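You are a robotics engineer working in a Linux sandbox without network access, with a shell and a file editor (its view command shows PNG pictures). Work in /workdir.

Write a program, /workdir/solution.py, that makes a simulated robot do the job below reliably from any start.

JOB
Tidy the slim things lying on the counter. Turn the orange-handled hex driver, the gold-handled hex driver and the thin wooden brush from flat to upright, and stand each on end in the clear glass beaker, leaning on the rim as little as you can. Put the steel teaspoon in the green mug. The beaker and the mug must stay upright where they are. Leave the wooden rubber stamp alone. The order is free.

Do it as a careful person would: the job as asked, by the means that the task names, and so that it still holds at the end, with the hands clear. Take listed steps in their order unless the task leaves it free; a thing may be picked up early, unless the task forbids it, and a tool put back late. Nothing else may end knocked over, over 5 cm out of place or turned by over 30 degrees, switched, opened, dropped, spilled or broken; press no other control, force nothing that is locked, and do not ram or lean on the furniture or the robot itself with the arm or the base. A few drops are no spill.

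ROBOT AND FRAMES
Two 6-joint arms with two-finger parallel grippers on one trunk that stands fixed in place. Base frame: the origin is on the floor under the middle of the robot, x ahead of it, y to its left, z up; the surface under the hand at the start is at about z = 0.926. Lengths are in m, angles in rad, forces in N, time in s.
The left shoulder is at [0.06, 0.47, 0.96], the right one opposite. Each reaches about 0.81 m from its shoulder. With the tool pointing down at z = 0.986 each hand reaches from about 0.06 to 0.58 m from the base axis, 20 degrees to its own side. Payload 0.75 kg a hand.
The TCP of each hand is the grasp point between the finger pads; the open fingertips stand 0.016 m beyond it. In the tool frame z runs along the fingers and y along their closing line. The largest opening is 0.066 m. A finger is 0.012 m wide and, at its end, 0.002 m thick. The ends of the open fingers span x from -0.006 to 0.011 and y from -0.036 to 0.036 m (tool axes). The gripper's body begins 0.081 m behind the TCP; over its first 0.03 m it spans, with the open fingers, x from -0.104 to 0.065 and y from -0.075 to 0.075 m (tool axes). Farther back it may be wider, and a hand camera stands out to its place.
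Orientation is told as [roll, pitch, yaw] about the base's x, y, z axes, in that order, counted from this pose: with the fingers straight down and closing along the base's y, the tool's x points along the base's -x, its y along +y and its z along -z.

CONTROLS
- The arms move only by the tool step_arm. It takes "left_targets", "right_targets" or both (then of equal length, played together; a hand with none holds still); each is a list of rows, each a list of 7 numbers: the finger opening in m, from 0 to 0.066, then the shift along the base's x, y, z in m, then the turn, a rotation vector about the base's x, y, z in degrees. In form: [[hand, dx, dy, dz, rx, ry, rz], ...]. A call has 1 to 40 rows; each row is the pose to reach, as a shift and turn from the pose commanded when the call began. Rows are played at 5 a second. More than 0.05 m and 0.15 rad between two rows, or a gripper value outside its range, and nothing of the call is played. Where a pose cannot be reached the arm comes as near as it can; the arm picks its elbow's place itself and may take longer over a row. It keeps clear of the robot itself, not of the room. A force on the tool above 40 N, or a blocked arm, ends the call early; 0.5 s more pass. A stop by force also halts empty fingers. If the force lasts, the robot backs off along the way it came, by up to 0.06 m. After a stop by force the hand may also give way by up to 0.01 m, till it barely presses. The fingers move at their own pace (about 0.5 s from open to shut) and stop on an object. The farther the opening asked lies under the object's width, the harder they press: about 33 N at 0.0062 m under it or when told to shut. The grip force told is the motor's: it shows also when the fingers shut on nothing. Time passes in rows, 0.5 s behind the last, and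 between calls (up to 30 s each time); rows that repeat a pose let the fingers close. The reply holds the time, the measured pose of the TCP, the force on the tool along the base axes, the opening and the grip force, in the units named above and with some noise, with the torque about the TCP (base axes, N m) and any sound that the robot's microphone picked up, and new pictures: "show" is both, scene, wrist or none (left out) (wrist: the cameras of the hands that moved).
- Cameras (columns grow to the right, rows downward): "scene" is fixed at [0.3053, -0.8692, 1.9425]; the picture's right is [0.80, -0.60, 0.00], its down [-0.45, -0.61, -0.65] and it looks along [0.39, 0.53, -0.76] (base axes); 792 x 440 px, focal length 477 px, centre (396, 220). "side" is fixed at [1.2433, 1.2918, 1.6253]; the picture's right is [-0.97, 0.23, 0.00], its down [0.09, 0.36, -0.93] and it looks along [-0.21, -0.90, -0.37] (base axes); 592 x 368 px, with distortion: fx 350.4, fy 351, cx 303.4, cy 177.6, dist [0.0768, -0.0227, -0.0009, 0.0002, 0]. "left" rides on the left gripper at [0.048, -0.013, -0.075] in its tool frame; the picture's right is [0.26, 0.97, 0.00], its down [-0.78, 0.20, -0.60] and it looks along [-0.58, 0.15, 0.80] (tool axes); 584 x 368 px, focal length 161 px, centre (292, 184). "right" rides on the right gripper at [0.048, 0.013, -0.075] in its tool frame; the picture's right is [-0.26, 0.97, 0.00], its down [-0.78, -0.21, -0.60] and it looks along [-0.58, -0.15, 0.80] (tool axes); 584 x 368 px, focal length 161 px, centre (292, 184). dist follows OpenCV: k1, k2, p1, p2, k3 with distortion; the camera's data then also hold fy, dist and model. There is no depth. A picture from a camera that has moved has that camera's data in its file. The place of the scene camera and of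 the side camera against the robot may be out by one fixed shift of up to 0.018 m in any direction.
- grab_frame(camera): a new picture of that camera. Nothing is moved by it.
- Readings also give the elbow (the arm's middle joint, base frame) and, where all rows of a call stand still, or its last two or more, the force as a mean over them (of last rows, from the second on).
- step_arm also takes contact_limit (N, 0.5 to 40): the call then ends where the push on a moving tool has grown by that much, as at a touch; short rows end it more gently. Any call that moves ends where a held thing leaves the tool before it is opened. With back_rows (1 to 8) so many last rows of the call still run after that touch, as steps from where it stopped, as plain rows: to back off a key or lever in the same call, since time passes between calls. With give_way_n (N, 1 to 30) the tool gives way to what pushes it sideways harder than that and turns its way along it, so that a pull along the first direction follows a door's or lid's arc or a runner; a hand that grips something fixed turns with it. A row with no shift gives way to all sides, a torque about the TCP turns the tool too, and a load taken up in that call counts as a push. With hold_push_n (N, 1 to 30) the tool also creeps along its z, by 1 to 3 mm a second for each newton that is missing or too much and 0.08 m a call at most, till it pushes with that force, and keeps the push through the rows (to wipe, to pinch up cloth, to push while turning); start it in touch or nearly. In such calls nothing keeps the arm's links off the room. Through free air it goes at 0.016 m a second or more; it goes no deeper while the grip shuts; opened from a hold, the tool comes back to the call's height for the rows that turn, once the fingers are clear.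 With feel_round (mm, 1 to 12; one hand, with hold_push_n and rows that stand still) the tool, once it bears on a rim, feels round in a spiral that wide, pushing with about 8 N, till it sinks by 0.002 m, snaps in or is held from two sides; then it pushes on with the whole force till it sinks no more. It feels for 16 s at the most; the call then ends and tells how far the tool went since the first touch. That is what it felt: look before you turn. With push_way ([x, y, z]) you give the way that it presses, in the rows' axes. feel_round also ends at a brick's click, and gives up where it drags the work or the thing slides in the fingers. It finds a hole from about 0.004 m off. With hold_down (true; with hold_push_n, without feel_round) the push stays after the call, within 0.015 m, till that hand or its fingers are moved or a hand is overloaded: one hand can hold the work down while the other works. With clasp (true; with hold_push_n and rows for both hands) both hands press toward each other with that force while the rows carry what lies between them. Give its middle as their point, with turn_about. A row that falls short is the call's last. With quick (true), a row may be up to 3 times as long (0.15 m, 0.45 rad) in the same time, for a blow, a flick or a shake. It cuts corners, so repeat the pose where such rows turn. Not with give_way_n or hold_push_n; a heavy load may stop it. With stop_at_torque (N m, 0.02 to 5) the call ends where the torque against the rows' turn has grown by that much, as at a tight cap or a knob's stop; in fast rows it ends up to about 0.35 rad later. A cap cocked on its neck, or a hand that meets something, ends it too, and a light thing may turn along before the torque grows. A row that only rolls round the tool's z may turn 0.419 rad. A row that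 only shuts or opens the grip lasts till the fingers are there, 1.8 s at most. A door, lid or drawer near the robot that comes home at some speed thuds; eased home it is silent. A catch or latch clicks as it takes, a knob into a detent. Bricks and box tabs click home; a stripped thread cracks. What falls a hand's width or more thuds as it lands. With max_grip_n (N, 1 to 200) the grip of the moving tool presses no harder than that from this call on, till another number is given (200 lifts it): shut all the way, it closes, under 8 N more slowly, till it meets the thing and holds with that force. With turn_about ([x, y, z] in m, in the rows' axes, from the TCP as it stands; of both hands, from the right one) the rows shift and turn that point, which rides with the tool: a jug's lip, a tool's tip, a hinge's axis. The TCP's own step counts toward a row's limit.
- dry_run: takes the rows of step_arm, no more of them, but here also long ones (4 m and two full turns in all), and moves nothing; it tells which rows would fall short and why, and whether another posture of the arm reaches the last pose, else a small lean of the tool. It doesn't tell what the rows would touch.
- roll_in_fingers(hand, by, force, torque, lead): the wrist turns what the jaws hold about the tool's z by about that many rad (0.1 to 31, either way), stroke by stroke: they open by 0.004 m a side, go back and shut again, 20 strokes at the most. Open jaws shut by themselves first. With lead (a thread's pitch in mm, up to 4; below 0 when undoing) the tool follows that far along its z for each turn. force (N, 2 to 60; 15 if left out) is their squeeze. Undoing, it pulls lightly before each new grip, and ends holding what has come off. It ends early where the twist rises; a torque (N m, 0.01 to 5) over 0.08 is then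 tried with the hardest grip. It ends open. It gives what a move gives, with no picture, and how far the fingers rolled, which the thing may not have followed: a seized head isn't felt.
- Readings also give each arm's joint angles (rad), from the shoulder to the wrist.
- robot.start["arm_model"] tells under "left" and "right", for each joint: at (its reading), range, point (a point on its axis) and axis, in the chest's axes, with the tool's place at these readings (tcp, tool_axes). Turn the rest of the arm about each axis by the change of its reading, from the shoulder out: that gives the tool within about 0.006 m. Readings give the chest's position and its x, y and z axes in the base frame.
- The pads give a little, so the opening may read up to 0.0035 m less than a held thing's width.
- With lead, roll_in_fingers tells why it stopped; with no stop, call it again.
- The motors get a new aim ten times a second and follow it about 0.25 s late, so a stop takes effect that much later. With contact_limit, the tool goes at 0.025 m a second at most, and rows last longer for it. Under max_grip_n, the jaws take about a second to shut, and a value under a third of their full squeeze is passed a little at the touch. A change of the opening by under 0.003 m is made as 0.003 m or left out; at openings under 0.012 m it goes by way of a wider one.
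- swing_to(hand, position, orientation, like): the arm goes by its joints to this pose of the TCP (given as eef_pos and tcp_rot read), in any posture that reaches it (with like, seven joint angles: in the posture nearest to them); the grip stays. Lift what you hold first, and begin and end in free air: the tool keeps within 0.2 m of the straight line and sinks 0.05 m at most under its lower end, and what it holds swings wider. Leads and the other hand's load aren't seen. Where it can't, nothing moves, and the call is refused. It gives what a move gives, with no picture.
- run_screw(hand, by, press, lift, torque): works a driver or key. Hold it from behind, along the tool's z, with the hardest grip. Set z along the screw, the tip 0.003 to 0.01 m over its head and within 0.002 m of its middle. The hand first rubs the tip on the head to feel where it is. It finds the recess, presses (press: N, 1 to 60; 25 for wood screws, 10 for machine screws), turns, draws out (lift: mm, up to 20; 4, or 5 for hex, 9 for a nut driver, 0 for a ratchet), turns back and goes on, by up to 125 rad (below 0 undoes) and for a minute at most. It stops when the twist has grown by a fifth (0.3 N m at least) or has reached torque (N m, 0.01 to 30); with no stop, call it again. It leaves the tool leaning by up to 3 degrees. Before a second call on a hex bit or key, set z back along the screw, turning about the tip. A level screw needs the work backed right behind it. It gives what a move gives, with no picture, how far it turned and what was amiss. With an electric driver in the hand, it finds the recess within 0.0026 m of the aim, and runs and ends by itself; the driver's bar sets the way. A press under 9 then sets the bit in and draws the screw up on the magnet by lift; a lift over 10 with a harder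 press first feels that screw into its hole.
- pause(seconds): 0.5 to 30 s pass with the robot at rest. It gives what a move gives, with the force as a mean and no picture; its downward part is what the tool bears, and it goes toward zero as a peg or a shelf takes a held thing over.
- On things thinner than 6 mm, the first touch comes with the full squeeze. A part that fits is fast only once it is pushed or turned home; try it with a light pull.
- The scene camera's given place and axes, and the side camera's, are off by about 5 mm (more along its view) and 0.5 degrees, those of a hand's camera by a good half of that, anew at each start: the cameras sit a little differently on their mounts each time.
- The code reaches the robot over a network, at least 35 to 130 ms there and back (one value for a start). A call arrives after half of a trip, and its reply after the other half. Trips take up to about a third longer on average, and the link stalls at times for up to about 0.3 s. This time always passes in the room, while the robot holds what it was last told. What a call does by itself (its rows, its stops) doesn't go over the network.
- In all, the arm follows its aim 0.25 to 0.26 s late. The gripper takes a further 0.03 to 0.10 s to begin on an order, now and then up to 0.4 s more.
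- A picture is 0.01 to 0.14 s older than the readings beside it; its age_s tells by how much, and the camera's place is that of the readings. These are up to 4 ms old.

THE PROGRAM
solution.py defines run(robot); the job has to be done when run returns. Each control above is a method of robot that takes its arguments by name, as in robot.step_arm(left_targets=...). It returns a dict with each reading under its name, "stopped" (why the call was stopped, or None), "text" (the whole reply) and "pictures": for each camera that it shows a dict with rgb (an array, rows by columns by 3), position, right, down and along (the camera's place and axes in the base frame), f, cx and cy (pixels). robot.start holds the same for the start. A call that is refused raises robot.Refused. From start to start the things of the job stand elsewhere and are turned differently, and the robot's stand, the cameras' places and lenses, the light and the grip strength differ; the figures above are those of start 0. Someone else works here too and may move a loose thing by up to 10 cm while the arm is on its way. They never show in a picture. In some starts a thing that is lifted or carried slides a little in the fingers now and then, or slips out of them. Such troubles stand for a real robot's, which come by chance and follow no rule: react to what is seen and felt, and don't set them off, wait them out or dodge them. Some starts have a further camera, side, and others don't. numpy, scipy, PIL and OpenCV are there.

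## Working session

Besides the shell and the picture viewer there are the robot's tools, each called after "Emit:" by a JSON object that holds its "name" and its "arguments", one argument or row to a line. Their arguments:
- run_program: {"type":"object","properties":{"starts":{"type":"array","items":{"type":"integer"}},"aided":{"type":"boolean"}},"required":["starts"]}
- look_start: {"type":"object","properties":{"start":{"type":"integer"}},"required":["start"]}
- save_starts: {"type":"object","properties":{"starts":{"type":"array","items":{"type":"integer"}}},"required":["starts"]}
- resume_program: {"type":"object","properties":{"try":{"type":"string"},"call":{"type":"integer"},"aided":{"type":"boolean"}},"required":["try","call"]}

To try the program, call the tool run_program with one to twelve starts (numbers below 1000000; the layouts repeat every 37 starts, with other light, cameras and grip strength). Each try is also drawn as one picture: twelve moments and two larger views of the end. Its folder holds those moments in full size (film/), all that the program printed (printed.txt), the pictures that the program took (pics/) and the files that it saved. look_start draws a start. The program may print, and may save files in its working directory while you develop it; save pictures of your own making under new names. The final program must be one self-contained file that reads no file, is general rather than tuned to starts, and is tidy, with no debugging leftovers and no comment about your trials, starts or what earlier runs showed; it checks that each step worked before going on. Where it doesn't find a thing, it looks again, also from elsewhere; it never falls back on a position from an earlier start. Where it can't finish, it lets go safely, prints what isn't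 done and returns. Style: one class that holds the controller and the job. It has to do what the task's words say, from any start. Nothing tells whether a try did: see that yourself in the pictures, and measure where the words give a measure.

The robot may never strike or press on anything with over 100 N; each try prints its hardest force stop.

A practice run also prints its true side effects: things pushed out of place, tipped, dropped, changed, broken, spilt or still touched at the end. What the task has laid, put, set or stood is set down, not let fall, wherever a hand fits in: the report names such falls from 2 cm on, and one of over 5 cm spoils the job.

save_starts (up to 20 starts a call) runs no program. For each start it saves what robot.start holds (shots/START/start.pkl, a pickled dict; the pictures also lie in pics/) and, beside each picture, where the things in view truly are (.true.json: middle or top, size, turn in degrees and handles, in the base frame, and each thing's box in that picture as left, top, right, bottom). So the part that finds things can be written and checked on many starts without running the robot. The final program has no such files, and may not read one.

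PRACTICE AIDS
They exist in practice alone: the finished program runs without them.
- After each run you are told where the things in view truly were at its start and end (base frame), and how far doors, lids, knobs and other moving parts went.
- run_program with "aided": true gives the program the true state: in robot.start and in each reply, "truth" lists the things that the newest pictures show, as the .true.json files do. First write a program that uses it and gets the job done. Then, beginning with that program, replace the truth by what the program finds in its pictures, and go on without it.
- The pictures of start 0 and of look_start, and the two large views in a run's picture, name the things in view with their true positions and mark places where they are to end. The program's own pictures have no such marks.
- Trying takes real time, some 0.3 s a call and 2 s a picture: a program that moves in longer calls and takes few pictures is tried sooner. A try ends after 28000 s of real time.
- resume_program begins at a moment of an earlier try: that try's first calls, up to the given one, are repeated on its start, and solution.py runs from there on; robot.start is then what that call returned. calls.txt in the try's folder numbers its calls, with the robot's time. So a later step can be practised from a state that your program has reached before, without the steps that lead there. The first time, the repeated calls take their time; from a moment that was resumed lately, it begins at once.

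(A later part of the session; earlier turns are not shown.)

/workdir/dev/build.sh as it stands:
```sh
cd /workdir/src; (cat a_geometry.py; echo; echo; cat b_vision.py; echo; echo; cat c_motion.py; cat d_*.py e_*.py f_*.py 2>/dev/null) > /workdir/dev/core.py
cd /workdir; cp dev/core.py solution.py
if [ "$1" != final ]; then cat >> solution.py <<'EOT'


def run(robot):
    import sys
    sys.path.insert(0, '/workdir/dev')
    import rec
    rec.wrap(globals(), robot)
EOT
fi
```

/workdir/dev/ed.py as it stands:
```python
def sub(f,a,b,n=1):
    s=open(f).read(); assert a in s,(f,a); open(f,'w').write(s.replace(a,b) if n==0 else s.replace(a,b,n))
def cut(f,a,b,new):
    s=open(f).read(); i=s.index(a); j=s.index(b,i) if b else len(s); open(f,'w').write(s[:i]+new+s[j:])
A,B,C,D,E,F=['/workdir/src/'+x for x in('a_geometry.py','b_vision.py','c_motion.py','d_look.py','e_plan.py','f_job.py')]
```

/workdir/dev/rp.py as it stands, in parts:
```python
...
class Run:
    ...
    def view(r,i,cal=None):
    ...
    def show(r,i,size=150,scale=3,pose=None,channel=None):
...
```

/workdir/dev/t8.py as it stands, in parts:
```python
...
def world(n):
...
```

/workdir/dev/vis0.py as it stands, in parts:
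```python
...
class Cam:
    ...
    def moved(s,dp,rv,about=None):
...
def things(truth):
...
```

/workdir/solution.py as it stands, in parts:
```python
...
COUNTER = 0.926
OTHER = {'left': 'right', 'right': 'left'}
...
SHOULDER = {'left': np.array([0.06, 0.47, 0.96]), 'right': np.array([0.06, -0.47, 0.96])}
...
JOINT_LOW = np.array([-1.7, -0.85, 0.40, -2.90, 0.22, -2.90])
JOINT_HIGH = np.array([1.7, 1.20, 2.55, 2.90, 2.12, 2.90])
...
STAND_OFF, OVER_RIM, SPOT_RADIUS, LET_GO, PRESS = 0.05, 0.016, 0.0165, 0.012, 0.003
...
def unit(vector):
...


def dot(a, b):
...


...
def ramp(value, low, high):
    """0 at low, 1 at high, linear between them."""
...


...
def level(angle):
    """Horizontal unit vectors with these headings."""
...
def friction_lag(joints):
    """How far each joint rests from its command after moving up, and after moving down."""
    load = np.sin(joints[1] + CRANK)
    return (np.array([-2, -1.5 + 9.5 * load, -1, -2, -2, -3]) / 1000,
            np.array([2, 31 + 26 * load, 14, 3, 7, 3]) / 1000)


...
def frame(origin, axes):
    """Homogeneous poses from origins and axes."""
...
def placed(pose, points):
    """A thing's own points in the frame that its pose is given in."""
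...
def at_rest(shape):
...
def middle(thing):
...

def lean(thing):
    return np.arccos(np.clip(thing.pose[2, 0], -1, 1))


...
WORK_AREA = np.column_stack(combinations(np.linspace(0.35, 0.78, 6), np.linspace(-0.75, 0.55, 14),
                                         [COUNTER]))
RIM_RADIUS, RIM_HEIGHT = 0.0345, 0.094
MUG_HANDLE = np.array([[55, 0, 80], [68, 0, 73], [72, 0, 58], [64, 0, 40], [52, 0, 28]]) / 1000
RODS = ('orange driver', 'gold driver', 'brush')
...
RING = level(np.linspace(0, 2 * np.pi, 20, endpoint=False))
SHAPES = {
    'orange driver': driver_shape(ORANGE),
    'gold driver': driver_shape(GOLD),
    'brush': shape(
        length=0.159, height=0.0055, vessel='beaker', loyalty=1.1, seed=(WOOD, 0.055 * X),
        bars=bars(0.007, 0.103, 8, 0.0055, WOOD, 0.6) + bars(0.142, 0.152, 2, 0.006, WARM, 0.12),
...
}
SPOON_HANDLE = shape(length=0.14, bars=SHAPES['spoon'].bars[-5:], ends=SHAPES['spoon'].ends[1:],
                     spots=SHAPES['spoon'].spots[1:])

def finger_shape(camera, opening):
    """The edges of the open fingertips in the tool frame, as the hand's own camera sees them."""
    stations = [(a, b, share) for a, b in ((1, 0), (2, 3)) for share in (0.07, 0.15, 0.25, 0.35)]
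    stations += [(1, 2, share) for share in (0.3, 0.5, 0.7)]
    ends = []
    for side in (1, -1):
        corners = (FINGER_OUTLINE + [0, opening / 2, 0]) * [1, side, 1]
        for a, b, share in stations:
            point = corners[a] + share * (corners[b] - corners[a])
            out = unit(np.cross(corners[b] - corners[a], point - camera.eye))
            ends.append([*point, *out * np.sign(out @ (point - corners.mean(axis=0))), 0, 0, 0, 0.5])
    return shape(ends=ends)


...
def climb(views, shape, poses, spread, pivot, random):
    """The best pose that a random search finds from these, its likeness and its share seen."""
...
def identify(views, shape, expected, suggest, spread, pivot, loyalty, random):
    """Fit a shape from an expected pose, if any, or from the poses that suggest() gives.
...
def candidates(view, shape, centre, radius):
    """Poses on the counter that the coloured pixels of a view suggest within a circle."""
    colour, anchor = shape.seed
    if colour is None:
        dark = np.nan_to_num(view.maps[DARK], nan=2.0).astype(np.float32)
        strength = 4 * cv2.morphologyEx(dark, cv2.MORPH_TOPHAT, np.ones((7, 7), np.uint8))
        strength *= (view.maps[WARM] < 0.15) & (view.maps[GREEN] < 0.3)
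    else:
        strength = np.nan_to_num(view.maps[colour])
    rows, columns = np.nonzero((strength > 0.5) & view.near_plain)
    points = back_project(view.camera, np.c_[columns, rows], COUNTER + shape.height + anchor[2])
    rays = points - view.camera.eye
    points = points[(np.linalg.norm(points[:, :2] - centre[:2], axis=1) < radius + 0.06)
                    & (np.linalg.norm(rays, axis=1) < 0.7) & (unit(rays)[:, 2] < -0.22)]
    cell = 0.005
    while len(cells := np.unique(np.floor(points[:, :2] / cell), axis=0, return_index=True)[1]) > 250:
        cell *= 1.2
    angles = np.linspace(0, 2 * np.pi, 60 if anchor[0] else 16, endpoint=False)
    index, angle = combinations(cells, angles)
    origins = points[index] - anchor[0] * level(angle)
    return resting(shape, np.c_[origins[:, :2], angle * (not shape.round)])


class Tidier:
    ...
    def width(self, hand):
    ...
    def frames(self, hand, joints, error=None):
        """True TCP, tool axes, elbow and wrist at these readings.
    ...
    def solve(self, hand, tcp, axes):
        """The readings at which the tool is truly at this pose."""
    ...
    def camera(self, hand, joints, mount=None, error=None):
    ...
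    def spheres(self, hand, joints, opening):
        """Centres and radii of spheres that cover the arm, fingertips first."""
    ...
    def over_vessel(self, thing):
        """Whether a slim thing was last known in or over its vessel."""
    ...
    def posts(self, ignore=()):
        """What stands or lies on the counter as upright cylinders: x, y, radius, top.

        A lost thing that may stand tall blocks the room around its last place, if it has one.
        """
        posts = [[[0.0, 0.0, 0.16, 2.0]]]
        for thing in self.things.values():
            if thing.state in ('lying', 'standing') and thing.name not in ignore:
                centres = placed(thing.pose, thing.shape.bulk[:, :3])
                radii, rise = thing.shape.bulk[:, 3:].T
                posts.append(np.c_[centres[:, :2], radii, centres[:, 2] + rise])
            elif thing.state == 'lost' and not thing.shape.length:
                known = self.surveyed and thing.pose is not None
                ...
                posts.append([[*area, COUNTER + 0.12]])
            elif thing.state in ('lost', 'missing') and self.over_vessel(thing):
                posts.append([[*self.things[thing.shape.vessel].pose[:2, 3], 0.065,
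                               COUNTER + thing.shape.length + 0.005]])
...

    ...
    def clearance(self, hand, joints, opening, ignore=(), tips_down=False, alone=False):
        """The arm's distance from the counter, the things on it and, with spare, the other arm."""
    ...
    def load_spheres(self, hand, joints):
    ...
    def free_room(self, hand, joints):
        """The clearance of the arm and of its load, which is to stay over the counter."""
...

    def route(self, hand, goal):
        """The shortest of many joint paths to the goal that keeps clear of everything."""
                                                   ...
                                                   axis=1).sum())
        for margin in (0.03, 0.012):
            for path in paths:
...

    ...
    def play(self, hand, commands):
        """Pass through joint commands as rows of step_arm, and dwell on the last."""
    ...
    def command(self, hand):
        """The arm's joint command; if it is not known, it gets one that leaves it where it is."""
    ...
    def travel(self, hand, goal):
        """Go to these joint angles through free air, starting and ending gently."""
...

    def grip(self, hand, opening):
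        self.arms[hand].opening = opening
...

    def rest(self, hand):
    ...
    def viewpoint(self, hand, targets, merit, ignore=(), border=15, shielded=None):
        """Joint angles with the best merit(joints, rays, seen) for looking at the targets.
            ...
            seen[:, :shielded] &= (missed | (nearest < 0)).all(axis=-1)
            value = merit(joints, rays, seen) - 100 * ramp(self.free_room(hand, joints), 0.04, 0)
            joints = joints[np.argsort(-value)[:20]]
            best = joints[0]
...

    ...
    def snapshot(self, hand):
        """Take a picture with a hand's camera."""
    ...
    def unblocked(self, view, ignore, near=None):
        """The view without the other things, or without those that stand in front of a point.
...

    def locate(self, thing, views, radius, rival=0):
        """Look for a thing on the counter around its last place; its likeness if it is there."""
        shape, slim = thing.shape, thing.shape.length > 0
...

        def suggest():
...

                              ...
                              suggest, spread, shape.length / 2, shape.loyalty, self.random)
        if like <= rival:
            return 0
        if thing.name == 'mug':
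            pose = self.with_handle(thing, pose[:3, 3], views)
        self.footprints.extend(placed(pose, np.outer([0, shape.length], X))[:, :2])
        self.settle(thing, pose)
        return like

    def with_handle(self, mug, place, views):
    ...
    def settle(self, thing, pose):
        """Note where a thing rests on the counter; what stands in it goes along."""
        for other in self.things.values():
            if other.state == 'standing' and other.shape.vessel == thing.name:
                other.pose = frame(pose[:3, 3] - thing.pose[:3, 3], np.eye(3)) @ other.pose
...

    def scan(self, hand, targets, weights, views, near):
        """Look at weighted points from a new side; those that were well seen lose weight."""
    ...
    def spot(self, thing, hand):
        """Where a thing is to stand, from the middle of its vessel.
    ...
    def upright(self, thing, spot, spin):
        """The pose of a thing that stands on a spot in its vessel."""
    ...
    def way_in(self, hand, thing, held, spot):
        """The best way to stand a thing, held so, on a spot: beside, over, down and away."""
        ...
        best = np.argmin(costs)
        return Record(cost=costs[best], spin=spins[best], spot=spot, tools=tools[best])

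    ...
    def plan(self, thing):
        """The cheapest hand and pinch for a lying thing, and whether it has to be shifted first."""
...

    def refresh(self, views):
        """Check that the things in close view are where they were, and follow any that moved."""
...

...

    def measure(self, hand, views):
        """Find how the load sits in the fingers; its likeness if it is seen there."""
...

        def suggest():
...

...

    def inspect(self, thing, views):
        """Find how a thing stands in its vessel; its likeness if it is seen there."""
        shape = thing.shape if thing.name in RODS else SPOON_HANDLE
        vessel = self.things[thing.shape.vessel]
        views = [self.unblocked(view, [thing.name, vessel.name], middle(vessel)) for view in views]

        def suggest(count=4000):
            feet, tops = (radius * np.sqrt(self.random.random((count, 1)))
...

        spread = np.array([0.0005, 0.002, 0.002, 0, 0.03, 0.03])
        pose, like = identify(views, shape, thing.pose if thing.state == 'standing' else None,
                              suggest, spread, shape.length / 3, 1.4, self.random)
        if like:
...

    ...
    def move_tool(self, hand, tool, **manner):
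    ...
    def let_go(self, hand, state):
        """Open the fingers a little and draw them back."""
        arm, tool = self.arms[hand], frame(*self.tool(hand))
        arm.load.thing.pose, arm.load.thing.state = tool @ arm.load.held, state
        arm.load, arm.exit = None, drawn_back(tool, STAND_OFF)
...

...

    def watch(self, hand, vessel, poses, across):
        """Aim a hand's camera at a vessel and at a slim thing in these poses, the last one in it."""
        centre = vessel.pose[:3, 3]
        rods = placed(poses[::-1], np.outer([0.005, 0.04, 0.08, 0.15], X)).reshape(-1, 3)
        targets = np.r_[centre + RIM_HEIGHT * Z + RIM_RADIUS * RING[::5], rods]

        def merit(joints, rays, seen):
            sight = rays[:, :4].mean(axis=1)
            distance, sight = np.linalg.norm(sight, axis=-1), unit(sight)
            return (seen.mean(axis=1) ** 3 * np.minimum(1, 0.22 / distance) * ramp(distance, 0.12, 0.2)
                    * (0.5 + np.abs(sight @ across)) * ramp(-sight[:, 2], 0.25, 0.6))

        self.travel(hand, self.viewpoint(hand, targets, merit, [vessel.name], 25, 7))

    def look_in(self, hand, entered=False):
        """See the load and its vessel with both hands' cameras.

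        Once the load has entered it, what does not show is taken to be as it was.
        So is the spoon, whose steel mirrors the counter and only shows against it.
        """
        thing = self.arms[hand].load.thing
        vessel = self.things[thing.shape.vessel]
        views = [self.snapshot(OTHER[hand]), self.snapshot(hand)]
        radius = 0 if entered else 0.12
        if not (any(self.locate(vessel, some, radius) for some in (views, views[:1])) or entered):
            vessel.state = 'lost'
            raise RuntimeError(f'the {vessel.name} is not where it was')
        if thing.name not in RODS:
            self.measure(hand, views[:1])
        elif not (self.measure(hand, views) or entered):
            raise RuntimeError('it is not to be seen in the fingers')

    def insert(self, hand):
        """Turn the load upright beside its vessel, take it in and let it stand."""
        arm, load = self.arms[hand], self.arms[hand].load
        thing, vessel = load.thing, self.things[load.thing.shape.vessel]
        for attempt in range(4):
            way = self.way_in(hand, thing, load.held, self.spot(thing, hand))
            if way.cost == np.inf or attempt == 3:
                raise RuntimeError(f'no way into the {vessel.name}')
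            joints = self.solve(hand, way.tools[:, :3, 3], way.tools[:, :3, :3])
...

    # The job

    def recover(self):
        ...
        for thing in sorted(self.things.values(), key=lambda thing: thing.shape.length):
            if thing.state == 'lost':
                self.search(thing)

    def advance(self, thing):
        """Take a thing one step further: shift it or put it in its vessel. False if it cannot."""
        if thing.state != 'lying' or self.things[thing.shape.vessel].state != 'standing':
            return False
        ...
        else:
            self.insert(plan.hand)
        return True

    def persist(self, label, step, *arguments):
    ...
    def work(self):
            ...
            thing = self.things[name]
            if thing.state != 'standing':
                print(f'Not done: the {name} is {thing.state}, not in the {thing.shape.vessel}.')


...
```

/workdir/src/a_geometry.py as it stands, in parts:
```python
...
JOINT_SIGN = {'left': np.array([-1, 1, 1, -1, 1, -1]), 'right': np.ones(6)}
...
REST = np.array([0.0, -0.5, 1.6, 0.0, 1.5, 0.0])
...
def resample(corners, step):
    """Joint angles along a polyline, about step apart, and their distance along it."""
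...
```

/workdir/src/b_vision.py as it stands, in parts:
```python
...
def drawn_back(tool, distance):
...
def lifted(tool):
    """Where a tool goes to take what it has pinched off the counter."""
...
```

View /workdir/dev/a.png

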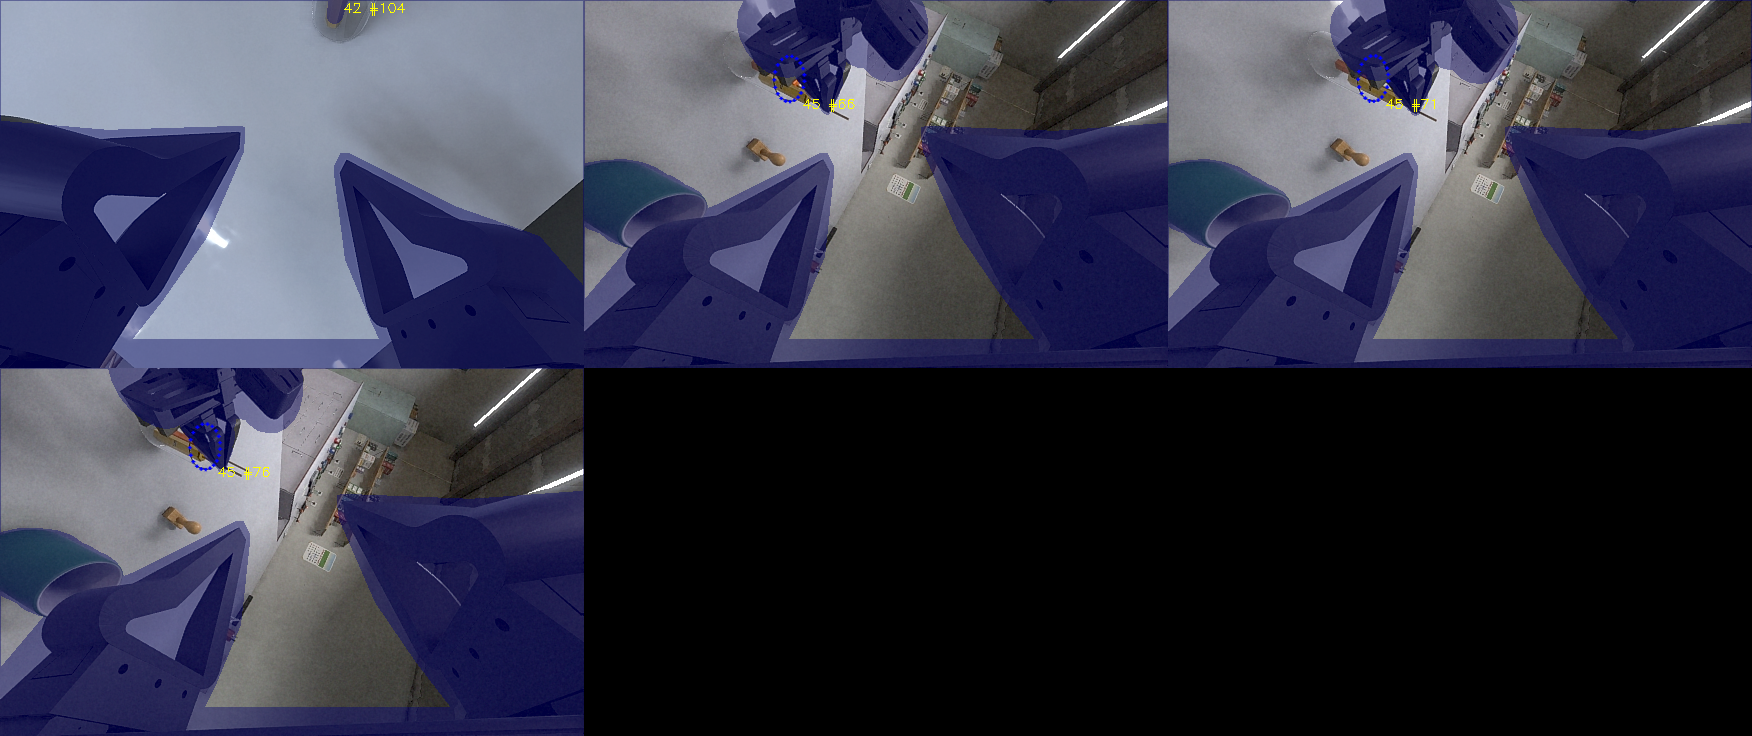

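```bash
cd /workdir; cp -r src src_019; cat > /tmp/e4.py <<'EOF'
from ed import *
cut(B,"SPOON_HANDLE = ","\n\ndef finger_shape","")
sub(B,"RIM_RADIUS, RIM_HEIGHT =","BOUNDS = np.array([[0.24, -0.86], [0.9, 0.67]])\nRIM_RADIUS, RIM_HEIGHT =")
sub(B,"""                    & (np.linalg.norm(rays, axis=1) < 0.7)""","""                    & ((BOUNDS[0] < points[:, :2]) & (points[:, :2] < BOUNDS[1])).all(axis=1)
                    & (np.linalg.norm(rays, axis=1) < 0.7)""")
# posts
sub(C,"elif thing.state in ('lost', 'missing') and self.over_vessel(thing):","elif thing.state in ('lost', 'missing', 'inside') and self.over_vessel(thing):")
sub(C,"pose[:2, 3], 0.065,","pose[:2, 3], 0.06,")
sub(C,"        A lost thing that may stand tall blocks the room around its last place, if it has one.\n",
      "        What may stand tall but has no known pose blocks all the room that it could take.\n")
cut(C,"    def route(","        for margin in (0.03, 0.012):",'''    def low_sweep(self, hand, joints):
        """How far each path takes the hand or its load over the counter below the tall things' tops."""
        parts = [self.spheres(hand, joints, self.width(hand))]
        if self.arms[hand].load:
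            parts.append(self.load_spheres(hand, joints))
        centres = np.concatenate([centres for centres, _ in parts], axis=-2)
        heights = centres[..., 2] - np.concatenate([radii for _, radii in parts]) - COUNTER
        low = ramp(heights, 0.125, 0.095) * (centres[..., 0] > BOUNDS[0, 0])
        steps = np.linalg.norm(np.diff(centres[..., :2], axis=1), axis=-1)
        return (steps * (low[:, 1:] + low[:, :-1]) / 2).sum(axis=1).max(axis=-1)

    def paths(self, hand, start, goal, count=250):
        """Many joint paths with two corners, those first that are short and keep high.

        Keeping high avoids things that were moved without being noticed.
        """
        shares = np.sort(self.random.uniform(-0.1, 1.1, (count, 2, 1)), axis=1).clip(0, 1)
        tcp, axes = self.frames(hand, np.array([start, goal]))[:2]
        raised = self.solve(hand, tcp + self.random.uniform(0, 0.18, (count, 2, 1)) * Z, axes)
        detours = self.random.normal([0, -0.15, -0.1, 0, 0, 0], [0.2, 0.2, 0.2, 0.3, 0.3, 0.3],
                                     (count, 2, 6)) * np.linspace(0, 2, count)[:, None, None]
        corners = np.r_[start + shares * (goal - start) + detours, raised + 0.2 * detours]
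        corners = np.clip(corners, np.minimum(JOINT_LOW, start), np.maximum(JOINT_HIGH, start))
        paths = np.array([[start, *pair, goal] for pair in corners])
        legs = np.linspace(paths[:, :-1], paths[:, 1:], 7, axis=2).reshape(len(paths), -1, 6)
        length = np.linalg.norm(np.diff(paths, axis=1) * [3, 3, 2, 1, 1, 0.5], axis=-1).sum(axis=1)
        return paths[np.argsort(length + 25 * self.low_sweep(hand, legs))]

    def route(self, hand, goal):
        """The best joint path to the goal that keeps clear of everything."""
        start = self.joints(hand)
        ends = self.free_room(hand, np.array([start, goal])) - 0.002
        paths = self.paths(hand, start, goal)
''')
sub(C,'''    def grip(self, hand, opening):''','''    def ease(self, hand):
        """Stop pressing on what the tool has met, so that it stays where it is once that is gone."""
        joints = self.joints(hand)
        rising, falling = friction_lag(joints)
        self.play(hand, np.clip(self.command(hand), joints - falling, joints - rising)[None])

    def grip(self, hand, opening):''')
sub(C,'''"""How far each joint rests from its command after moving up, and after moving down."""''','',) if False else None
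sub(A,"after moving up, and after moving down.","after its angle has risen, and has fallen.")
sub(C,'''            value = merit(joints, rays, seen) - 100 * ramp(self.free_room(hand, joints), 0.04, 0)
''','''            height = self.frames(hand, joints)[0][:, 2] - COUNTER
            comfort = (1 - 0.3 * ramp(joints[:, 2], 0.9, 0.5)) * (1 - 0.3 * ramp(height, 0.14, 0.08))
            value = comfort * merit(joints, rays, seen)
            value -= 100 * ramp(self.free_room(hand, joints), 0.04, 0)
''')
# look
sub(D,"def locate(self, thing, views, radius, rival=0):","def locate(self, thing, views, radius):")
sub(D,'''around its last place; its likeness if it is there."""''','''around its last place; whether it is there."""''')
sub(D,"        if like <= rival:\n            return 0\n","        if not like:\n            return False\n")
sub(D,"        self.footprints.extend(placed(pose, np.outer([0, shape.length], X))[:, :2])\n        self.settle(thing, pose)\n        return like\n","        self.settle(thing, pose)\n        return True\n")
sub(D,"if other.state == 'standing' and other.shape.vessel == thing.name:","if other.state in ('standing', 'inside') and other.shape.vessel == thing.name:")
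sub(B,"def lean(thing):","def tips(thing):\n    return placed(thing.pose, np.outer([0, thing.shape.length], X))\n\n\ndef lean(thing):")
sub(E,"        return Record(cost=costs[best], spin=spins[best], spot=spot, tools=tools[best])",
      "        return Record(cost=costs[best], spin=spins[best], spot=spot, tools=tools[best],\n                      vessel_place=middle(self.things[thing.shape.vessel]))")
cut(F,"    def refresh(","    def measure(",'''    def is_gone(self, thing, views):
        """Whether close views show a thing's place on the counter, but not the thing."""
        close = [self.unblocked(view, [thing.name]) for view in views
                 if np.linalg.norm(view.camera.eye - middle(thing)) < 0.4]
        if not close:
            return False
        spread = np.array([0.002, 0.002, 0, 0, 0, 0.02])
        _, like, seen = climb(close, thing.shape, thing.pose[None], spread,
                              thing.shape.length / 2, self.random)
        return like < 0.25 and seen > 0.7

    def refresh(self, views):
        """Check that the things in close view are where they were, and follow any that moved."""
        for thing in self.things.values():
            if thing.state == at_rest(thing.shape) and self.is_gone(thing, views):
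                if not self.locate(thing, views, 0.12):
                    thing.state = 'lost'

    def confirm(self, hand, thing):
        """Look at a lying thing under a hand, and check that it is still there."""
        expected, views = tips(thing), [self.snapshot(hand)]
        if not self.locate(thing, views, 0.12):
            thing.state = 'lost'
            raise RuntimeError('it is not where it was')
        if np.linalg.norm(tips(thing) - expected, axis=1).max() > 0.02:
            raise RuntimeError('it has been moved')
        return views

    def search(self, thing):
        """Look for a lost thing on the counter from ever new sides, first around its last place.

        Two views have to show it at the same place; otherwise it is missing.
        """
        def around(centre, radius):
            return 0.02 + np.exp(-dot(*[(WORK_AREA - centre)[:, :2]] * 2) / radius ** 2)

        last, views, sightings = thing.pose, [], []
        weights = around(self.middle if last is None else middle(thing), 0.15)
        for look in range(8):
            aim = WORK_AREA[np.argmax(weights)]
            hand = min(OTHER, key=lambda hand: np.linalg.norm(aim - SHOULDER[hand]))
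            self.rest(OTHER[hand])
            weights = self.scan(hand, WORK_AREA, weights, views, 0.25)
            if self.locate(thing, views[-1:], 0.8 if last is None else 0.15 + 0.05 * look):
                if any(np.linalg.norm(tips(thing) - seen, axis=1).max() < 0.02 for seen in sightings):
                    return
                sightings.append(tips(thing))
                weights = around(middle(thing), 0.1)
                self.settle(thing, last)
                thing.state = 'lost'
        thing.state = 'missing'

    def review(self, rod):
        """Look into the beaker from new sides for a lost rod; whether it stands there."""
        views = []
        for hand in [*OTHER, *OTHER]:
            self.rest(OTHER[hand])
            self.watch(hand, self.things['beaker'], rod.pose[None], level(2.0 * len(views)))
            views.append(self.snapshot(hand))
            if len(views) > 1 and self.inspect(rod, views):
                return True
        return False

''')
cut(F,"    def inspect(","        def suggest(count",'''    def inspect(self, thing, views):
        """Find how a rod stands in its vessel; its likeness if it is seen there."""
        shape, vessel = thing.shape, self.things[thing.shape.vessel]
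        views = [self.unblocked(view, [thing.name], middle(vessel)) for view in views]

''')
sub(F,"""identify(views, shape, thing.pose if thing.state == 'standing' else None,
                              suggest, spread, shape.length / 3, 1.4, self.random)""","""identify(views, shape, thing.pose, suggest, spread, shape.length / 3, 1.4,
                              self.random)""")
sub(F,'''        """Open the fingers a little and draw them back."""
''','''        """Open the fingers a little and draw them back."""
        self.ease(hand)
''')
cut(F,"    def watch(","    # The job",'''    def watch(self, hand, vessel, poses, across):
        """Aim a hand's camera anew at a vessel and at a slim thing in these poses, the last in it."""
        rim = vessel.pose[:3, 3] + RIM_HEIGHT * Z + RIM_RADIUS * RING[::3]
        rods = placed(poses[::-1], np.outer([0.005, 0.04, 0.08, 0.15], X)).reshape(-1, 3)

        def merit(joints, rays, seen):
            sight = rays[:, :len(rim)].mean(axis=1)
            distance, sight = np.linalg.norm(sight, axis=-1), unit(sight)
            novelty = ramp(np.abs(joints - self.joints(hand)).max(axis=1), 0, 0.5)
            return (seen.mean(axis=1) ** 3 * np.minimum(1, 0.22 / distance) * ramp(distance, 0.12, 0.2)
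                    * (0.5 + np.abs(sight @ across)) * ramp(-sight[:, 2], 0.25, 0.6) * novelty)

        self.travel(hand, self.viewpoint(hand, np.r_[rim, rods], merit, [vessel.name], 25,
                                         len(rim) + 3))

    def look_in(self, hand):
        """See the load and its vessel with both hands' cameras; whether both show.

        What does not show is taken to be as it was. The spoon mirrors what is around it,
        so it is only measured against the counter, and does not have to show.
        """
        load = self.arms[hand].load
        thing, vessel = load.thing, self.things[load.thing.shape.vessel]
        views = [self.snapshot(OTHER[hand]), self.snapshot(hand)]
        found = any(self.locate(vessel, some, 0.12) for some in (views, views[:1]))
        if not found and self.is_gone(vessel, views[:1]):
            vessel.state = 'lost'
            raise RuntimeError(f'the {vessel.name} is not where it was')
        if thing.name in RODS:
            return self.measure(hand, views) and found
        thing.pose = frame(*self.tool(hand)) @ load.held
        if not self.over_vessel(thing):
            self.measure(hand, views[:1])
        return found

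    def come_beside(self, hand):
        """Turn the load upright beside its vessel, in the other hand's view; the way in from there."""
        arm, load, seen = self.arms[hand], self.arms[hand].load, False
        thing, vessel = load.thing, self.things[load.thing.shape.vessel]
        for looks in range(5):
            way = self.way_in(hand, thing, load.held, self.spot(thing, hand))
            if way.cost == np.inf:
                raise RuntimeError(f'no way into the {vessel.name}')
            joints = self.solve(hand, way.tools[:, :3, 3], way.tools[:, :3, :3])
            offset = np.linalg.norm(way.tools[0, :3, 3] - self.tool(hand)[0])
            if offset > 0.032 or np.abs(joints[0] - self.joints(hand)).max() > 0.4:
                self.travel(hand, joints[0])
            elif seen:
                return way
            arm.booked = list(joints[[1, 3, 2]])
            self.watch(OTHER[hand], vessel, way.tools[:3] @ load.held, way.tools[2, :3, 1])
            arm.booked = []
            seen = self.look_in(hand)
        raise RuntimeError(f'it does not show beside the {vessel.name}')

    def lower(self, hand, way, height):
        """Move the load to where it is upright at a height over its spot, and look at it there.

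        Gives how far it is off, as a share of the tolerance.
        """
        arm, load = self.arms[hand], self.arms[hand].load
        thing, vessel = load.thing, self.things[load.thing.shape.vessel]
        tool = self.upright(thing, way.spot + height * Z, way.spin) @ np.linalg.inv(load.held)
        if self.clearance(hand, self.solve(hand, tool[:3, 3], tool[:3, :3]), load.width) < -0.004:
            raise RuntimeError('it has slid too far in the fingers')
        if height > RIM_HEIGHT - vessel.shape.floor:
            arm.exit = tool
        self.move_tool(hand, tool, step=0.006, settle=height > 0.01)
        self.look_in(hand)
        if np.linalg.norm(middle(vessel) - way.vessel_place) > 0.015:
            raise RuntimeError(f'the {vessel.name} has been moved')
        miss = thing.pose[:3, 3] - self.upright(thing, way.spot + max(height, 0) * Z, 0)[:3, 3]
        return max(np.linalg.norm(miss[:2]) / 0.0027, miss[2] / 0.006, lean(thing) / 0.028)

    def line_up(self, hand, way, height, slack=1.0):
        """Bring the load upright over its spot at a height, correcting by sight."""
        if not any(self.lower(hand, way, height) < slack * share for share in (1, 1.2, 1.5, 2)):
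            raise RuntimeError('it cannot be lined up')

    def stand_rod(self, hand):
        """Set the held rod on its end in the beaker, let go and see how the rods stand."""
        rod, way = self.arms[hand].load.thing, self.come_beside(hand)
        self.line_up(hand, way, RIM_HEIGHT + OVER_RIM - SHAPES['beaker'].floor)
        self.line_up(hand, way, 0.055)
        for tolerance in (1.4, 1.8, np.inf):
            self.line_up(hand, way, 0.014)
            if self.lower(hand, way, -PRESS) < tolerance:
                break
        self.let_go(hand, 'standing')
        views = [self.snapshot(OTHER[hand]), self.snapshot(hand)]
        for other in map(self.things.get, RODS):
            if other.state == 'standing' and not self.inspect(other, views) and other is rod:
                rod.state = 'lost'

    def put_spoon(self, hand):
        """Lower the held spoon to the mug's floor, let go and see that the mug is around it."""
        spoon, way = self.arms[hand].load.thing, self.come_beside(hand)
        self.line_up(hand, way, RIM_HEIGHT + OVER_RIM - SHAPES['mug'].floor, slack=2.5)
        self.line_up(hand, way, 0.002, slack=3)
        self.let_go(hand, 'lost')
        self.locate(self.things['mug'], [self.snapshot(OTHER[hand])], 0.12)
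        if self.over_vessel(spoon):
            spoon.state = 'inside'

''')
sub(F,"""            if thing.state == 'lost':
                self.search(thing)
""","""            if thing.state == 'lost':
                if not (thing.name in RODS and self.over_vessel(thing) and self.review(thing)):
                    self.search(thing)
            if thing.state == at_rest(thing.shape):
                self.footprints.extend(tips(thing)[:, :2])
""")
sub(F,"""        else:
            self.insert(plan.hand)
""","""        elif thing.name in RODS:
            self.stand_rod(plan.hand)
        else:
            self.put_spoon(plan.hand)
""")
sub(F,"if thing.state != 'standing':\n                print","if thing.state not in ('standing', 'inside'):\n                print")
EOF
PYTHONPATH=dev python /tmp/e4.py; sh dev/build.sh; python -m pyflakes solution.py 2>/dev/null; cat > dev/t13.py <<'EOF'
"refresh on every snapshot"
from rp import *
for name in sys.argv[1:]:
    r=Run(name); n=0
    for i,e in enumerate(r.log):
        if e['kind']=='snap' and i>24:
            v=r.view(i); s=r.s; n+=1
            for t in s.things.values():
                if t.state==at_rest(t.shape) and s.is_gone(t,[v]):
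                    p=middle(t); ok=s.locate(t,[v],0.12); print(name,i,e['call'],e['where'][:2],e['hand'],t.name,ok,np.round(identify.log,2).ravel(),((middle(t)-p)*1e3).round())
EOF
cd dev; OMP_NUM_THREADS=1 python t13.py 019_start4{0,1,2,3} > /tmp/o1 & OMP_NUM_THREADS=1 python t13.py 019_start4{4,5,6,7} >/tmp/o2; wait; cat /tmp/o1 /tmp/o2 | cut -c5-170
```

```text
start40 145 256 ['confirm', 'pick'] right spoon False [0.06 0.62 0.52 0.49] [0. 0. 0.]
start41 57 142 ['confirm', 'pick'] left gold driver True [0.   0.72 0.88 0.59] [ 14. -25.   0.]
start41 80 176 ['look_in', 'set_down'] left beaker False [0.14 0.8 ] [0. 0. 0.]
start45 50 107 ['set_down', 'insert'] left stamp False [0.03 0.81] [0. 0. 0.]
start45 90 168 ['confirm', 'pick'] right brush True [0.   0.95 0.68 0.41] [81. 17.  0.]
start45 145 290 ['look_in', 'line_up'] right stamp False [0.   0.81] [0. 0. 0.]
start47 56 113 ['look_in', 'insert'] left stamp False [0.12 0.81 0.53 0.81] [0. 0. 0.]
start47 179 359 ['confirm', 'pick'] left spoon False [0.   0.87] [0. 0. 0.]
start47 181 364 ['confirm', 'pick'] left spoon False [0.  0.7] [0. 0. 0.]
```

```bash
cd /workdir; cat > dev/t14.py <<'EOF'
from t8 import *
for n in map(int,sys.argv[1:]):
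    s=world(n); o=[]
    def at(h,q): s.reply=dict(s.reply); s.reply[h+'_joint angles']=list(np.insert(q*JOINT_SIGN[h],2,0))
    for h in OTHER: at(h,REST)
    def go(h,tool):
        q=s.solve(h,tool[:3,3],tool[:3,:3]); t0=time.time(); q0=s.joints(h); p=s.route(h,q); dt=time.time()-t0
        L=lambda p:np.linalg.norm(np.diff(p,axis=0)*[3,3,2,1,1,.5],axis=1).sum(); S=lambda p:s.low_sweep(h,resample(p,0.03)[0][None])[0]
        d=np.array([q0,q]); o.append('%.1f/%.1f %.0f/%.0fmm %.1fs'%(L(p),L(d),S(p)*1e3,S(d)*1e3,dt)); at(h,q)
    for name in ('orange driver','brush'):
        t=s.things[name]; p=s.plan(t)
        if p.shift_first: continue
        h=p.hand; tool=t.pose@p.pinch.tool; s.reply[h+'_grip_width']=0.026
        go(h,drawn_back(tool,0.05)); l=lifted(tool); at(h,s.solve(h,l[:3,3],l[:3,:3])); s.reply[h+'_grip_width']=0.003
        s.arms[h].load=Record(thing=t,held=p.pinch.held,width=0.003); t.state='held'
        go(h,s.way_in(h,t,p.pinch.held,s.spot(t,h)).tools[0]); s.arms[h].load=None; at(h,REST)
    print(n,' | '.join(o))
EOF
OMP_NUM_THREADS=1 python dev/t14.py 0 1 2 3 4 7 9 11 2>&1 | tail -12; OMP_NUM_THREADS=1 python dev/t8.py $(seq 0 18) > /tmp/o1 & OMP_NUM_THREADS=1 python dev/t8.py $(seq 19 36) > /tmp/o2; wait; cat /tmp/o1 /tmp/o2
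```

```text
0 3.8/3.7 13/69mm 0.1s | 2.7/1.8 15/125mm 0.1s | 3.6/3.3 7/74mm 0.1s | 3.4/2.6 6/301mm 0.1s
1 3.3/3.2 17/80mm 0.1s | 2.8/2.1 8/255mm 0.1s | 3.6/3.3 6/75mm 0.1s | 3.5/2.6 6/306mm 0.1s
2 4.1/3.7 11/49mm 0.1s | 3.8/2.8 15/307mm 0.1s
3 3.2/3.0 7/73mm 0.1s | 2.4/1.8 10/140mm 0.1s | 4.2/3.9 10/93mm 0.1s | 2.6/1.6 9/87mm 0.1s
4 4.5/4.4 11/72mm 0.1s | 3.1/2.3 16/140mm 0.1s | 4.3/4.2 8/54mm 0.1s | 4.4/3.4 13/202mm 0.1s
7 3.8/3.8 13/74mm 0.1s | 3.1/2.3 13/180mm 0.1s | 3.2/3.1 13/69mm 0.1s | 2.6/1.6 5/230mm 0.1s
9 3.5/3.4 11/87mm 0.1s | 2.4/1.9 29/93mm 0.1s | 3.7/3.6 9/41mm 0.1s | 4.7/3.5 5/264mm 0.1s
11 4.2/3.7 4/98mm 0.1s | 2.9/2.0 16/112mm 0.1s
0 l 1.8 | l 0.7 | r 1.5 | r 2.2 0s
1 l 0.3 | l 0.4 | r 1.3 | r 3.1 0s
2 l 3.7 s60 p-10 r0 k0 then l 0.5 | l 0.3 | r 2.3 | r 5.1 s70 p-10 r0 k0 then r 2.1 3s
3 l 2.7 | l 0.6 | r 3.5 | r 2.2 1s
4 l 4.6 | l 0.3 | r 4.5 | r 3.2 0s
5 r 6.4 s122 p40 r0 flip k0 then l 1.7 | l 0.8 | r 1.7 | r 2.2 4s
6 l 1.8 | l 2.1 | r 0.9 | r 5.4 s70 p-10 r0 k0 then r 2.5 2s
7 l 0.5 | l 0.6 | r 1.1 | r 2.2 0s
8 l 2.9 | l 6.3 | r 5.4 s70 p-20 r0 k0 then l 1.4 | r 6.3 s70 p-30 r0 k0 then r 2.6 5s
9 l 0.3 | l 0.4 | r 1.1 | r 2.3 0s
10 l 0.3 | l 0.6 | r 27.9 s123 p-0 r15 k0 then l 14. then l 0.9 | r 5.0 s70 p-0 r0 k0 then r 2.1 5s
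11 l 0.3 | l 0.3 | r 8.2 s40 p-0 r-7 flip k0 then r 1.7 | r 2.9 2s
12 l 3.7 s60 p-20 r-7 k0 then l 0.3 | l 1.4 | r 4.0 s70 p-10 r0 k0 then r 1.0 | r 2.1 3s
13 l 2.7 | l 1.4 | r 6.6 s123 p-0 r-7 flip k0 then l 1.5 | r 6.1 s70 p-30 r-7 flip k0 then r 2.2 4s
14 l 2.7 | l 0.3 | r 1.5 | r 2.2 0s
15 l 4.2 s60 p-20 r-7 flip k0 then l 0.2 | l 0.3 | r 1.2 | r 2.2 2s
16 l 0.8 | l 1.1 | r 5.5 s123 p-20 r0 k0 then r 1.3 | r 5.1 s70 p-10 r0 k0 then r 2.1 3s
17 l 2.0 | l 4.6 s60 p-20 r7 k0 then l 0.9 | r 1.2 | r 5.0 s70 p-10 r0 k0 then r 2.1 2s
18 l 0.3 | l 0.3 | r 1.1 | r 2.3 0s
19 l 4.5 | l 2.1 | r 3.8 s70 p-10 r0 k0 then r 0.8 | r 3.5 1s
20 l 0.5 | l 0.3 | r 9.8 s70 p-36 r-20 k25 then r 1.6 | r 2.2 1s
21 l 7.4 s60 p-36 r-20 k25 then r 1.6 | l 2.7 | r 1.6 | r 4.0 2s
22 l 5.0 | l 2.2 | NONE | r 7.6 s70 p24 r20 flip k-25 then r 2.2 2s
23 l 0.7 | l 0.4 | r 0.8 | r 5.0 s70 p-10 r0 k0 then r 2.1 2s
24 l 1.2 | l 0.3 | r 1.5 | r 3.0 0s
25 l 0.5 | l 0.7 | r 7.6 s123 p27 r14 flip k-25 then l 1.1 | r 2.3 2s
26 r 7.0 | l 4.9 s60 p-20 r0 k0 then r 0.6 | r 5.8 s70 p-18 r9 k-25 then r 0.9 | r 3.2 6s
27 l 3.6 | l 1.5 | r 0.9 | r 5.1 s70 p-10 r0 k0 then r 2.1 3s
28 l 0.7 | l 0.3 | r 2.5 | r 2.3 0s
29 l 1.8 | l 0.3 | r 1.9 | r 2.3 0s
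30 l 0.4 | l 0.8 | l 9.3 s40 p-36 r-20 k25 then l 0.8 | r 5.9 s70 p-10 r-15 flip k0 then r 2.2 4s
31 r 3.4 s60 p-10 r-7 k0 then r 0.2 | r 4.0 | r 3.0 | r 2.2 2s
32 r 1.8 | l 4.9 s60 p-10 r7 k0 then l 1.4 | r 1.1 | r 2.2 4s
33 l 2.0 | l 4.5 s60 p-20 r7 k0 then l 0.7 | r 1.4 | ? 2s
34 l 4.5 | l 1.4 | r 1.0 | r 2.3 0s
35 r 4.2 | l 3.2 | r 0.9 | r 2.3 3s
36 l 4.0 s60 p-20 r-7 k0 then l 0.4 | l 0.3 | r 1.0 | r 2.2 1s
```

```bash
cd /workdir; ls; ls src dev runs | head -120; wc -l src/*.py solution.py; cat dev/build.sh
```

```text
dev
pics
runs
shots
solution.py
src
src_018
src_019
src_old
start0
dev:
__pycache__
a.png
b.png
build.sh
col.py
core.py
core0.py
ed.py
errfit.py
exp1.py
fit_005_start0.pkl
fit_005_start10.pkl
force.pkl
force.py
force2.py
fr.py
fric.py
g.py
g2.py
g3.py
kin.py
lst.py
lst2.py
m0.png
m12.png
m24.png
m36.png
mock.py
mont.py
mot.py
off.py
ov.py
probe.py
rec.py
rp.py
survey_solution.py
t1.py
t10.py
t11.py
t12.py
t13.py
t14.py
t2.py
t3.py
t4.py
t5.py
t6.py
t7.py
t8.out
t8.py
t9.py
vis0.py

runs:
003_start0
004_start0
005_start0
005_start10
006_start0
007_start0
007_start1
007_start9
008_start0
009_start0
010_start0
011_start0
011_start22
011_start8
012_start1
012_start10
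012_start11
012_start14
012_start18
012_start20
012_start26
012_start28
012_start3
012_start31
012_start33
012_start5
013_start0
014_start0
014_start6
015_start0
015_start6
016_start6
017_start1
017_start3
017_start5
017_start6
017_start8
018_start0
018_start6
019_start40
019_start41
019_start42
019_start43
019_start44
019_start45
019_start46
019_start47

src:
a_geometry.py
b_vision.py
c_motion.py
d_look.py
e_plan.py
f_job.py
   173 src/a_geometry.py
   390 src/b_vision.py
   367 src/c_motion.py
   239 src/d_look.py
   175 src/e_plan.py
   347 src/f_job.py
  1702 solution.py
  3393 total
cd /workdir/src; (cat a_geometry.py; echo; echo; cat b_vision.py; echo; echo; cat c_motion.py; cat d_*.py e_*.py f_*.py 2>/dev/null) > /workdir/dev/core.py
cd /workdir; cp dev/core.py solution.py
if [ "$1" != final ]; then cat >> solution.py <<'EOT'


def run(robot):
    import sys
    sys.path.insert(0, '/workdir/dev')
    import rec
    rec.wrap(globals(), robot)
EOT
fi
```

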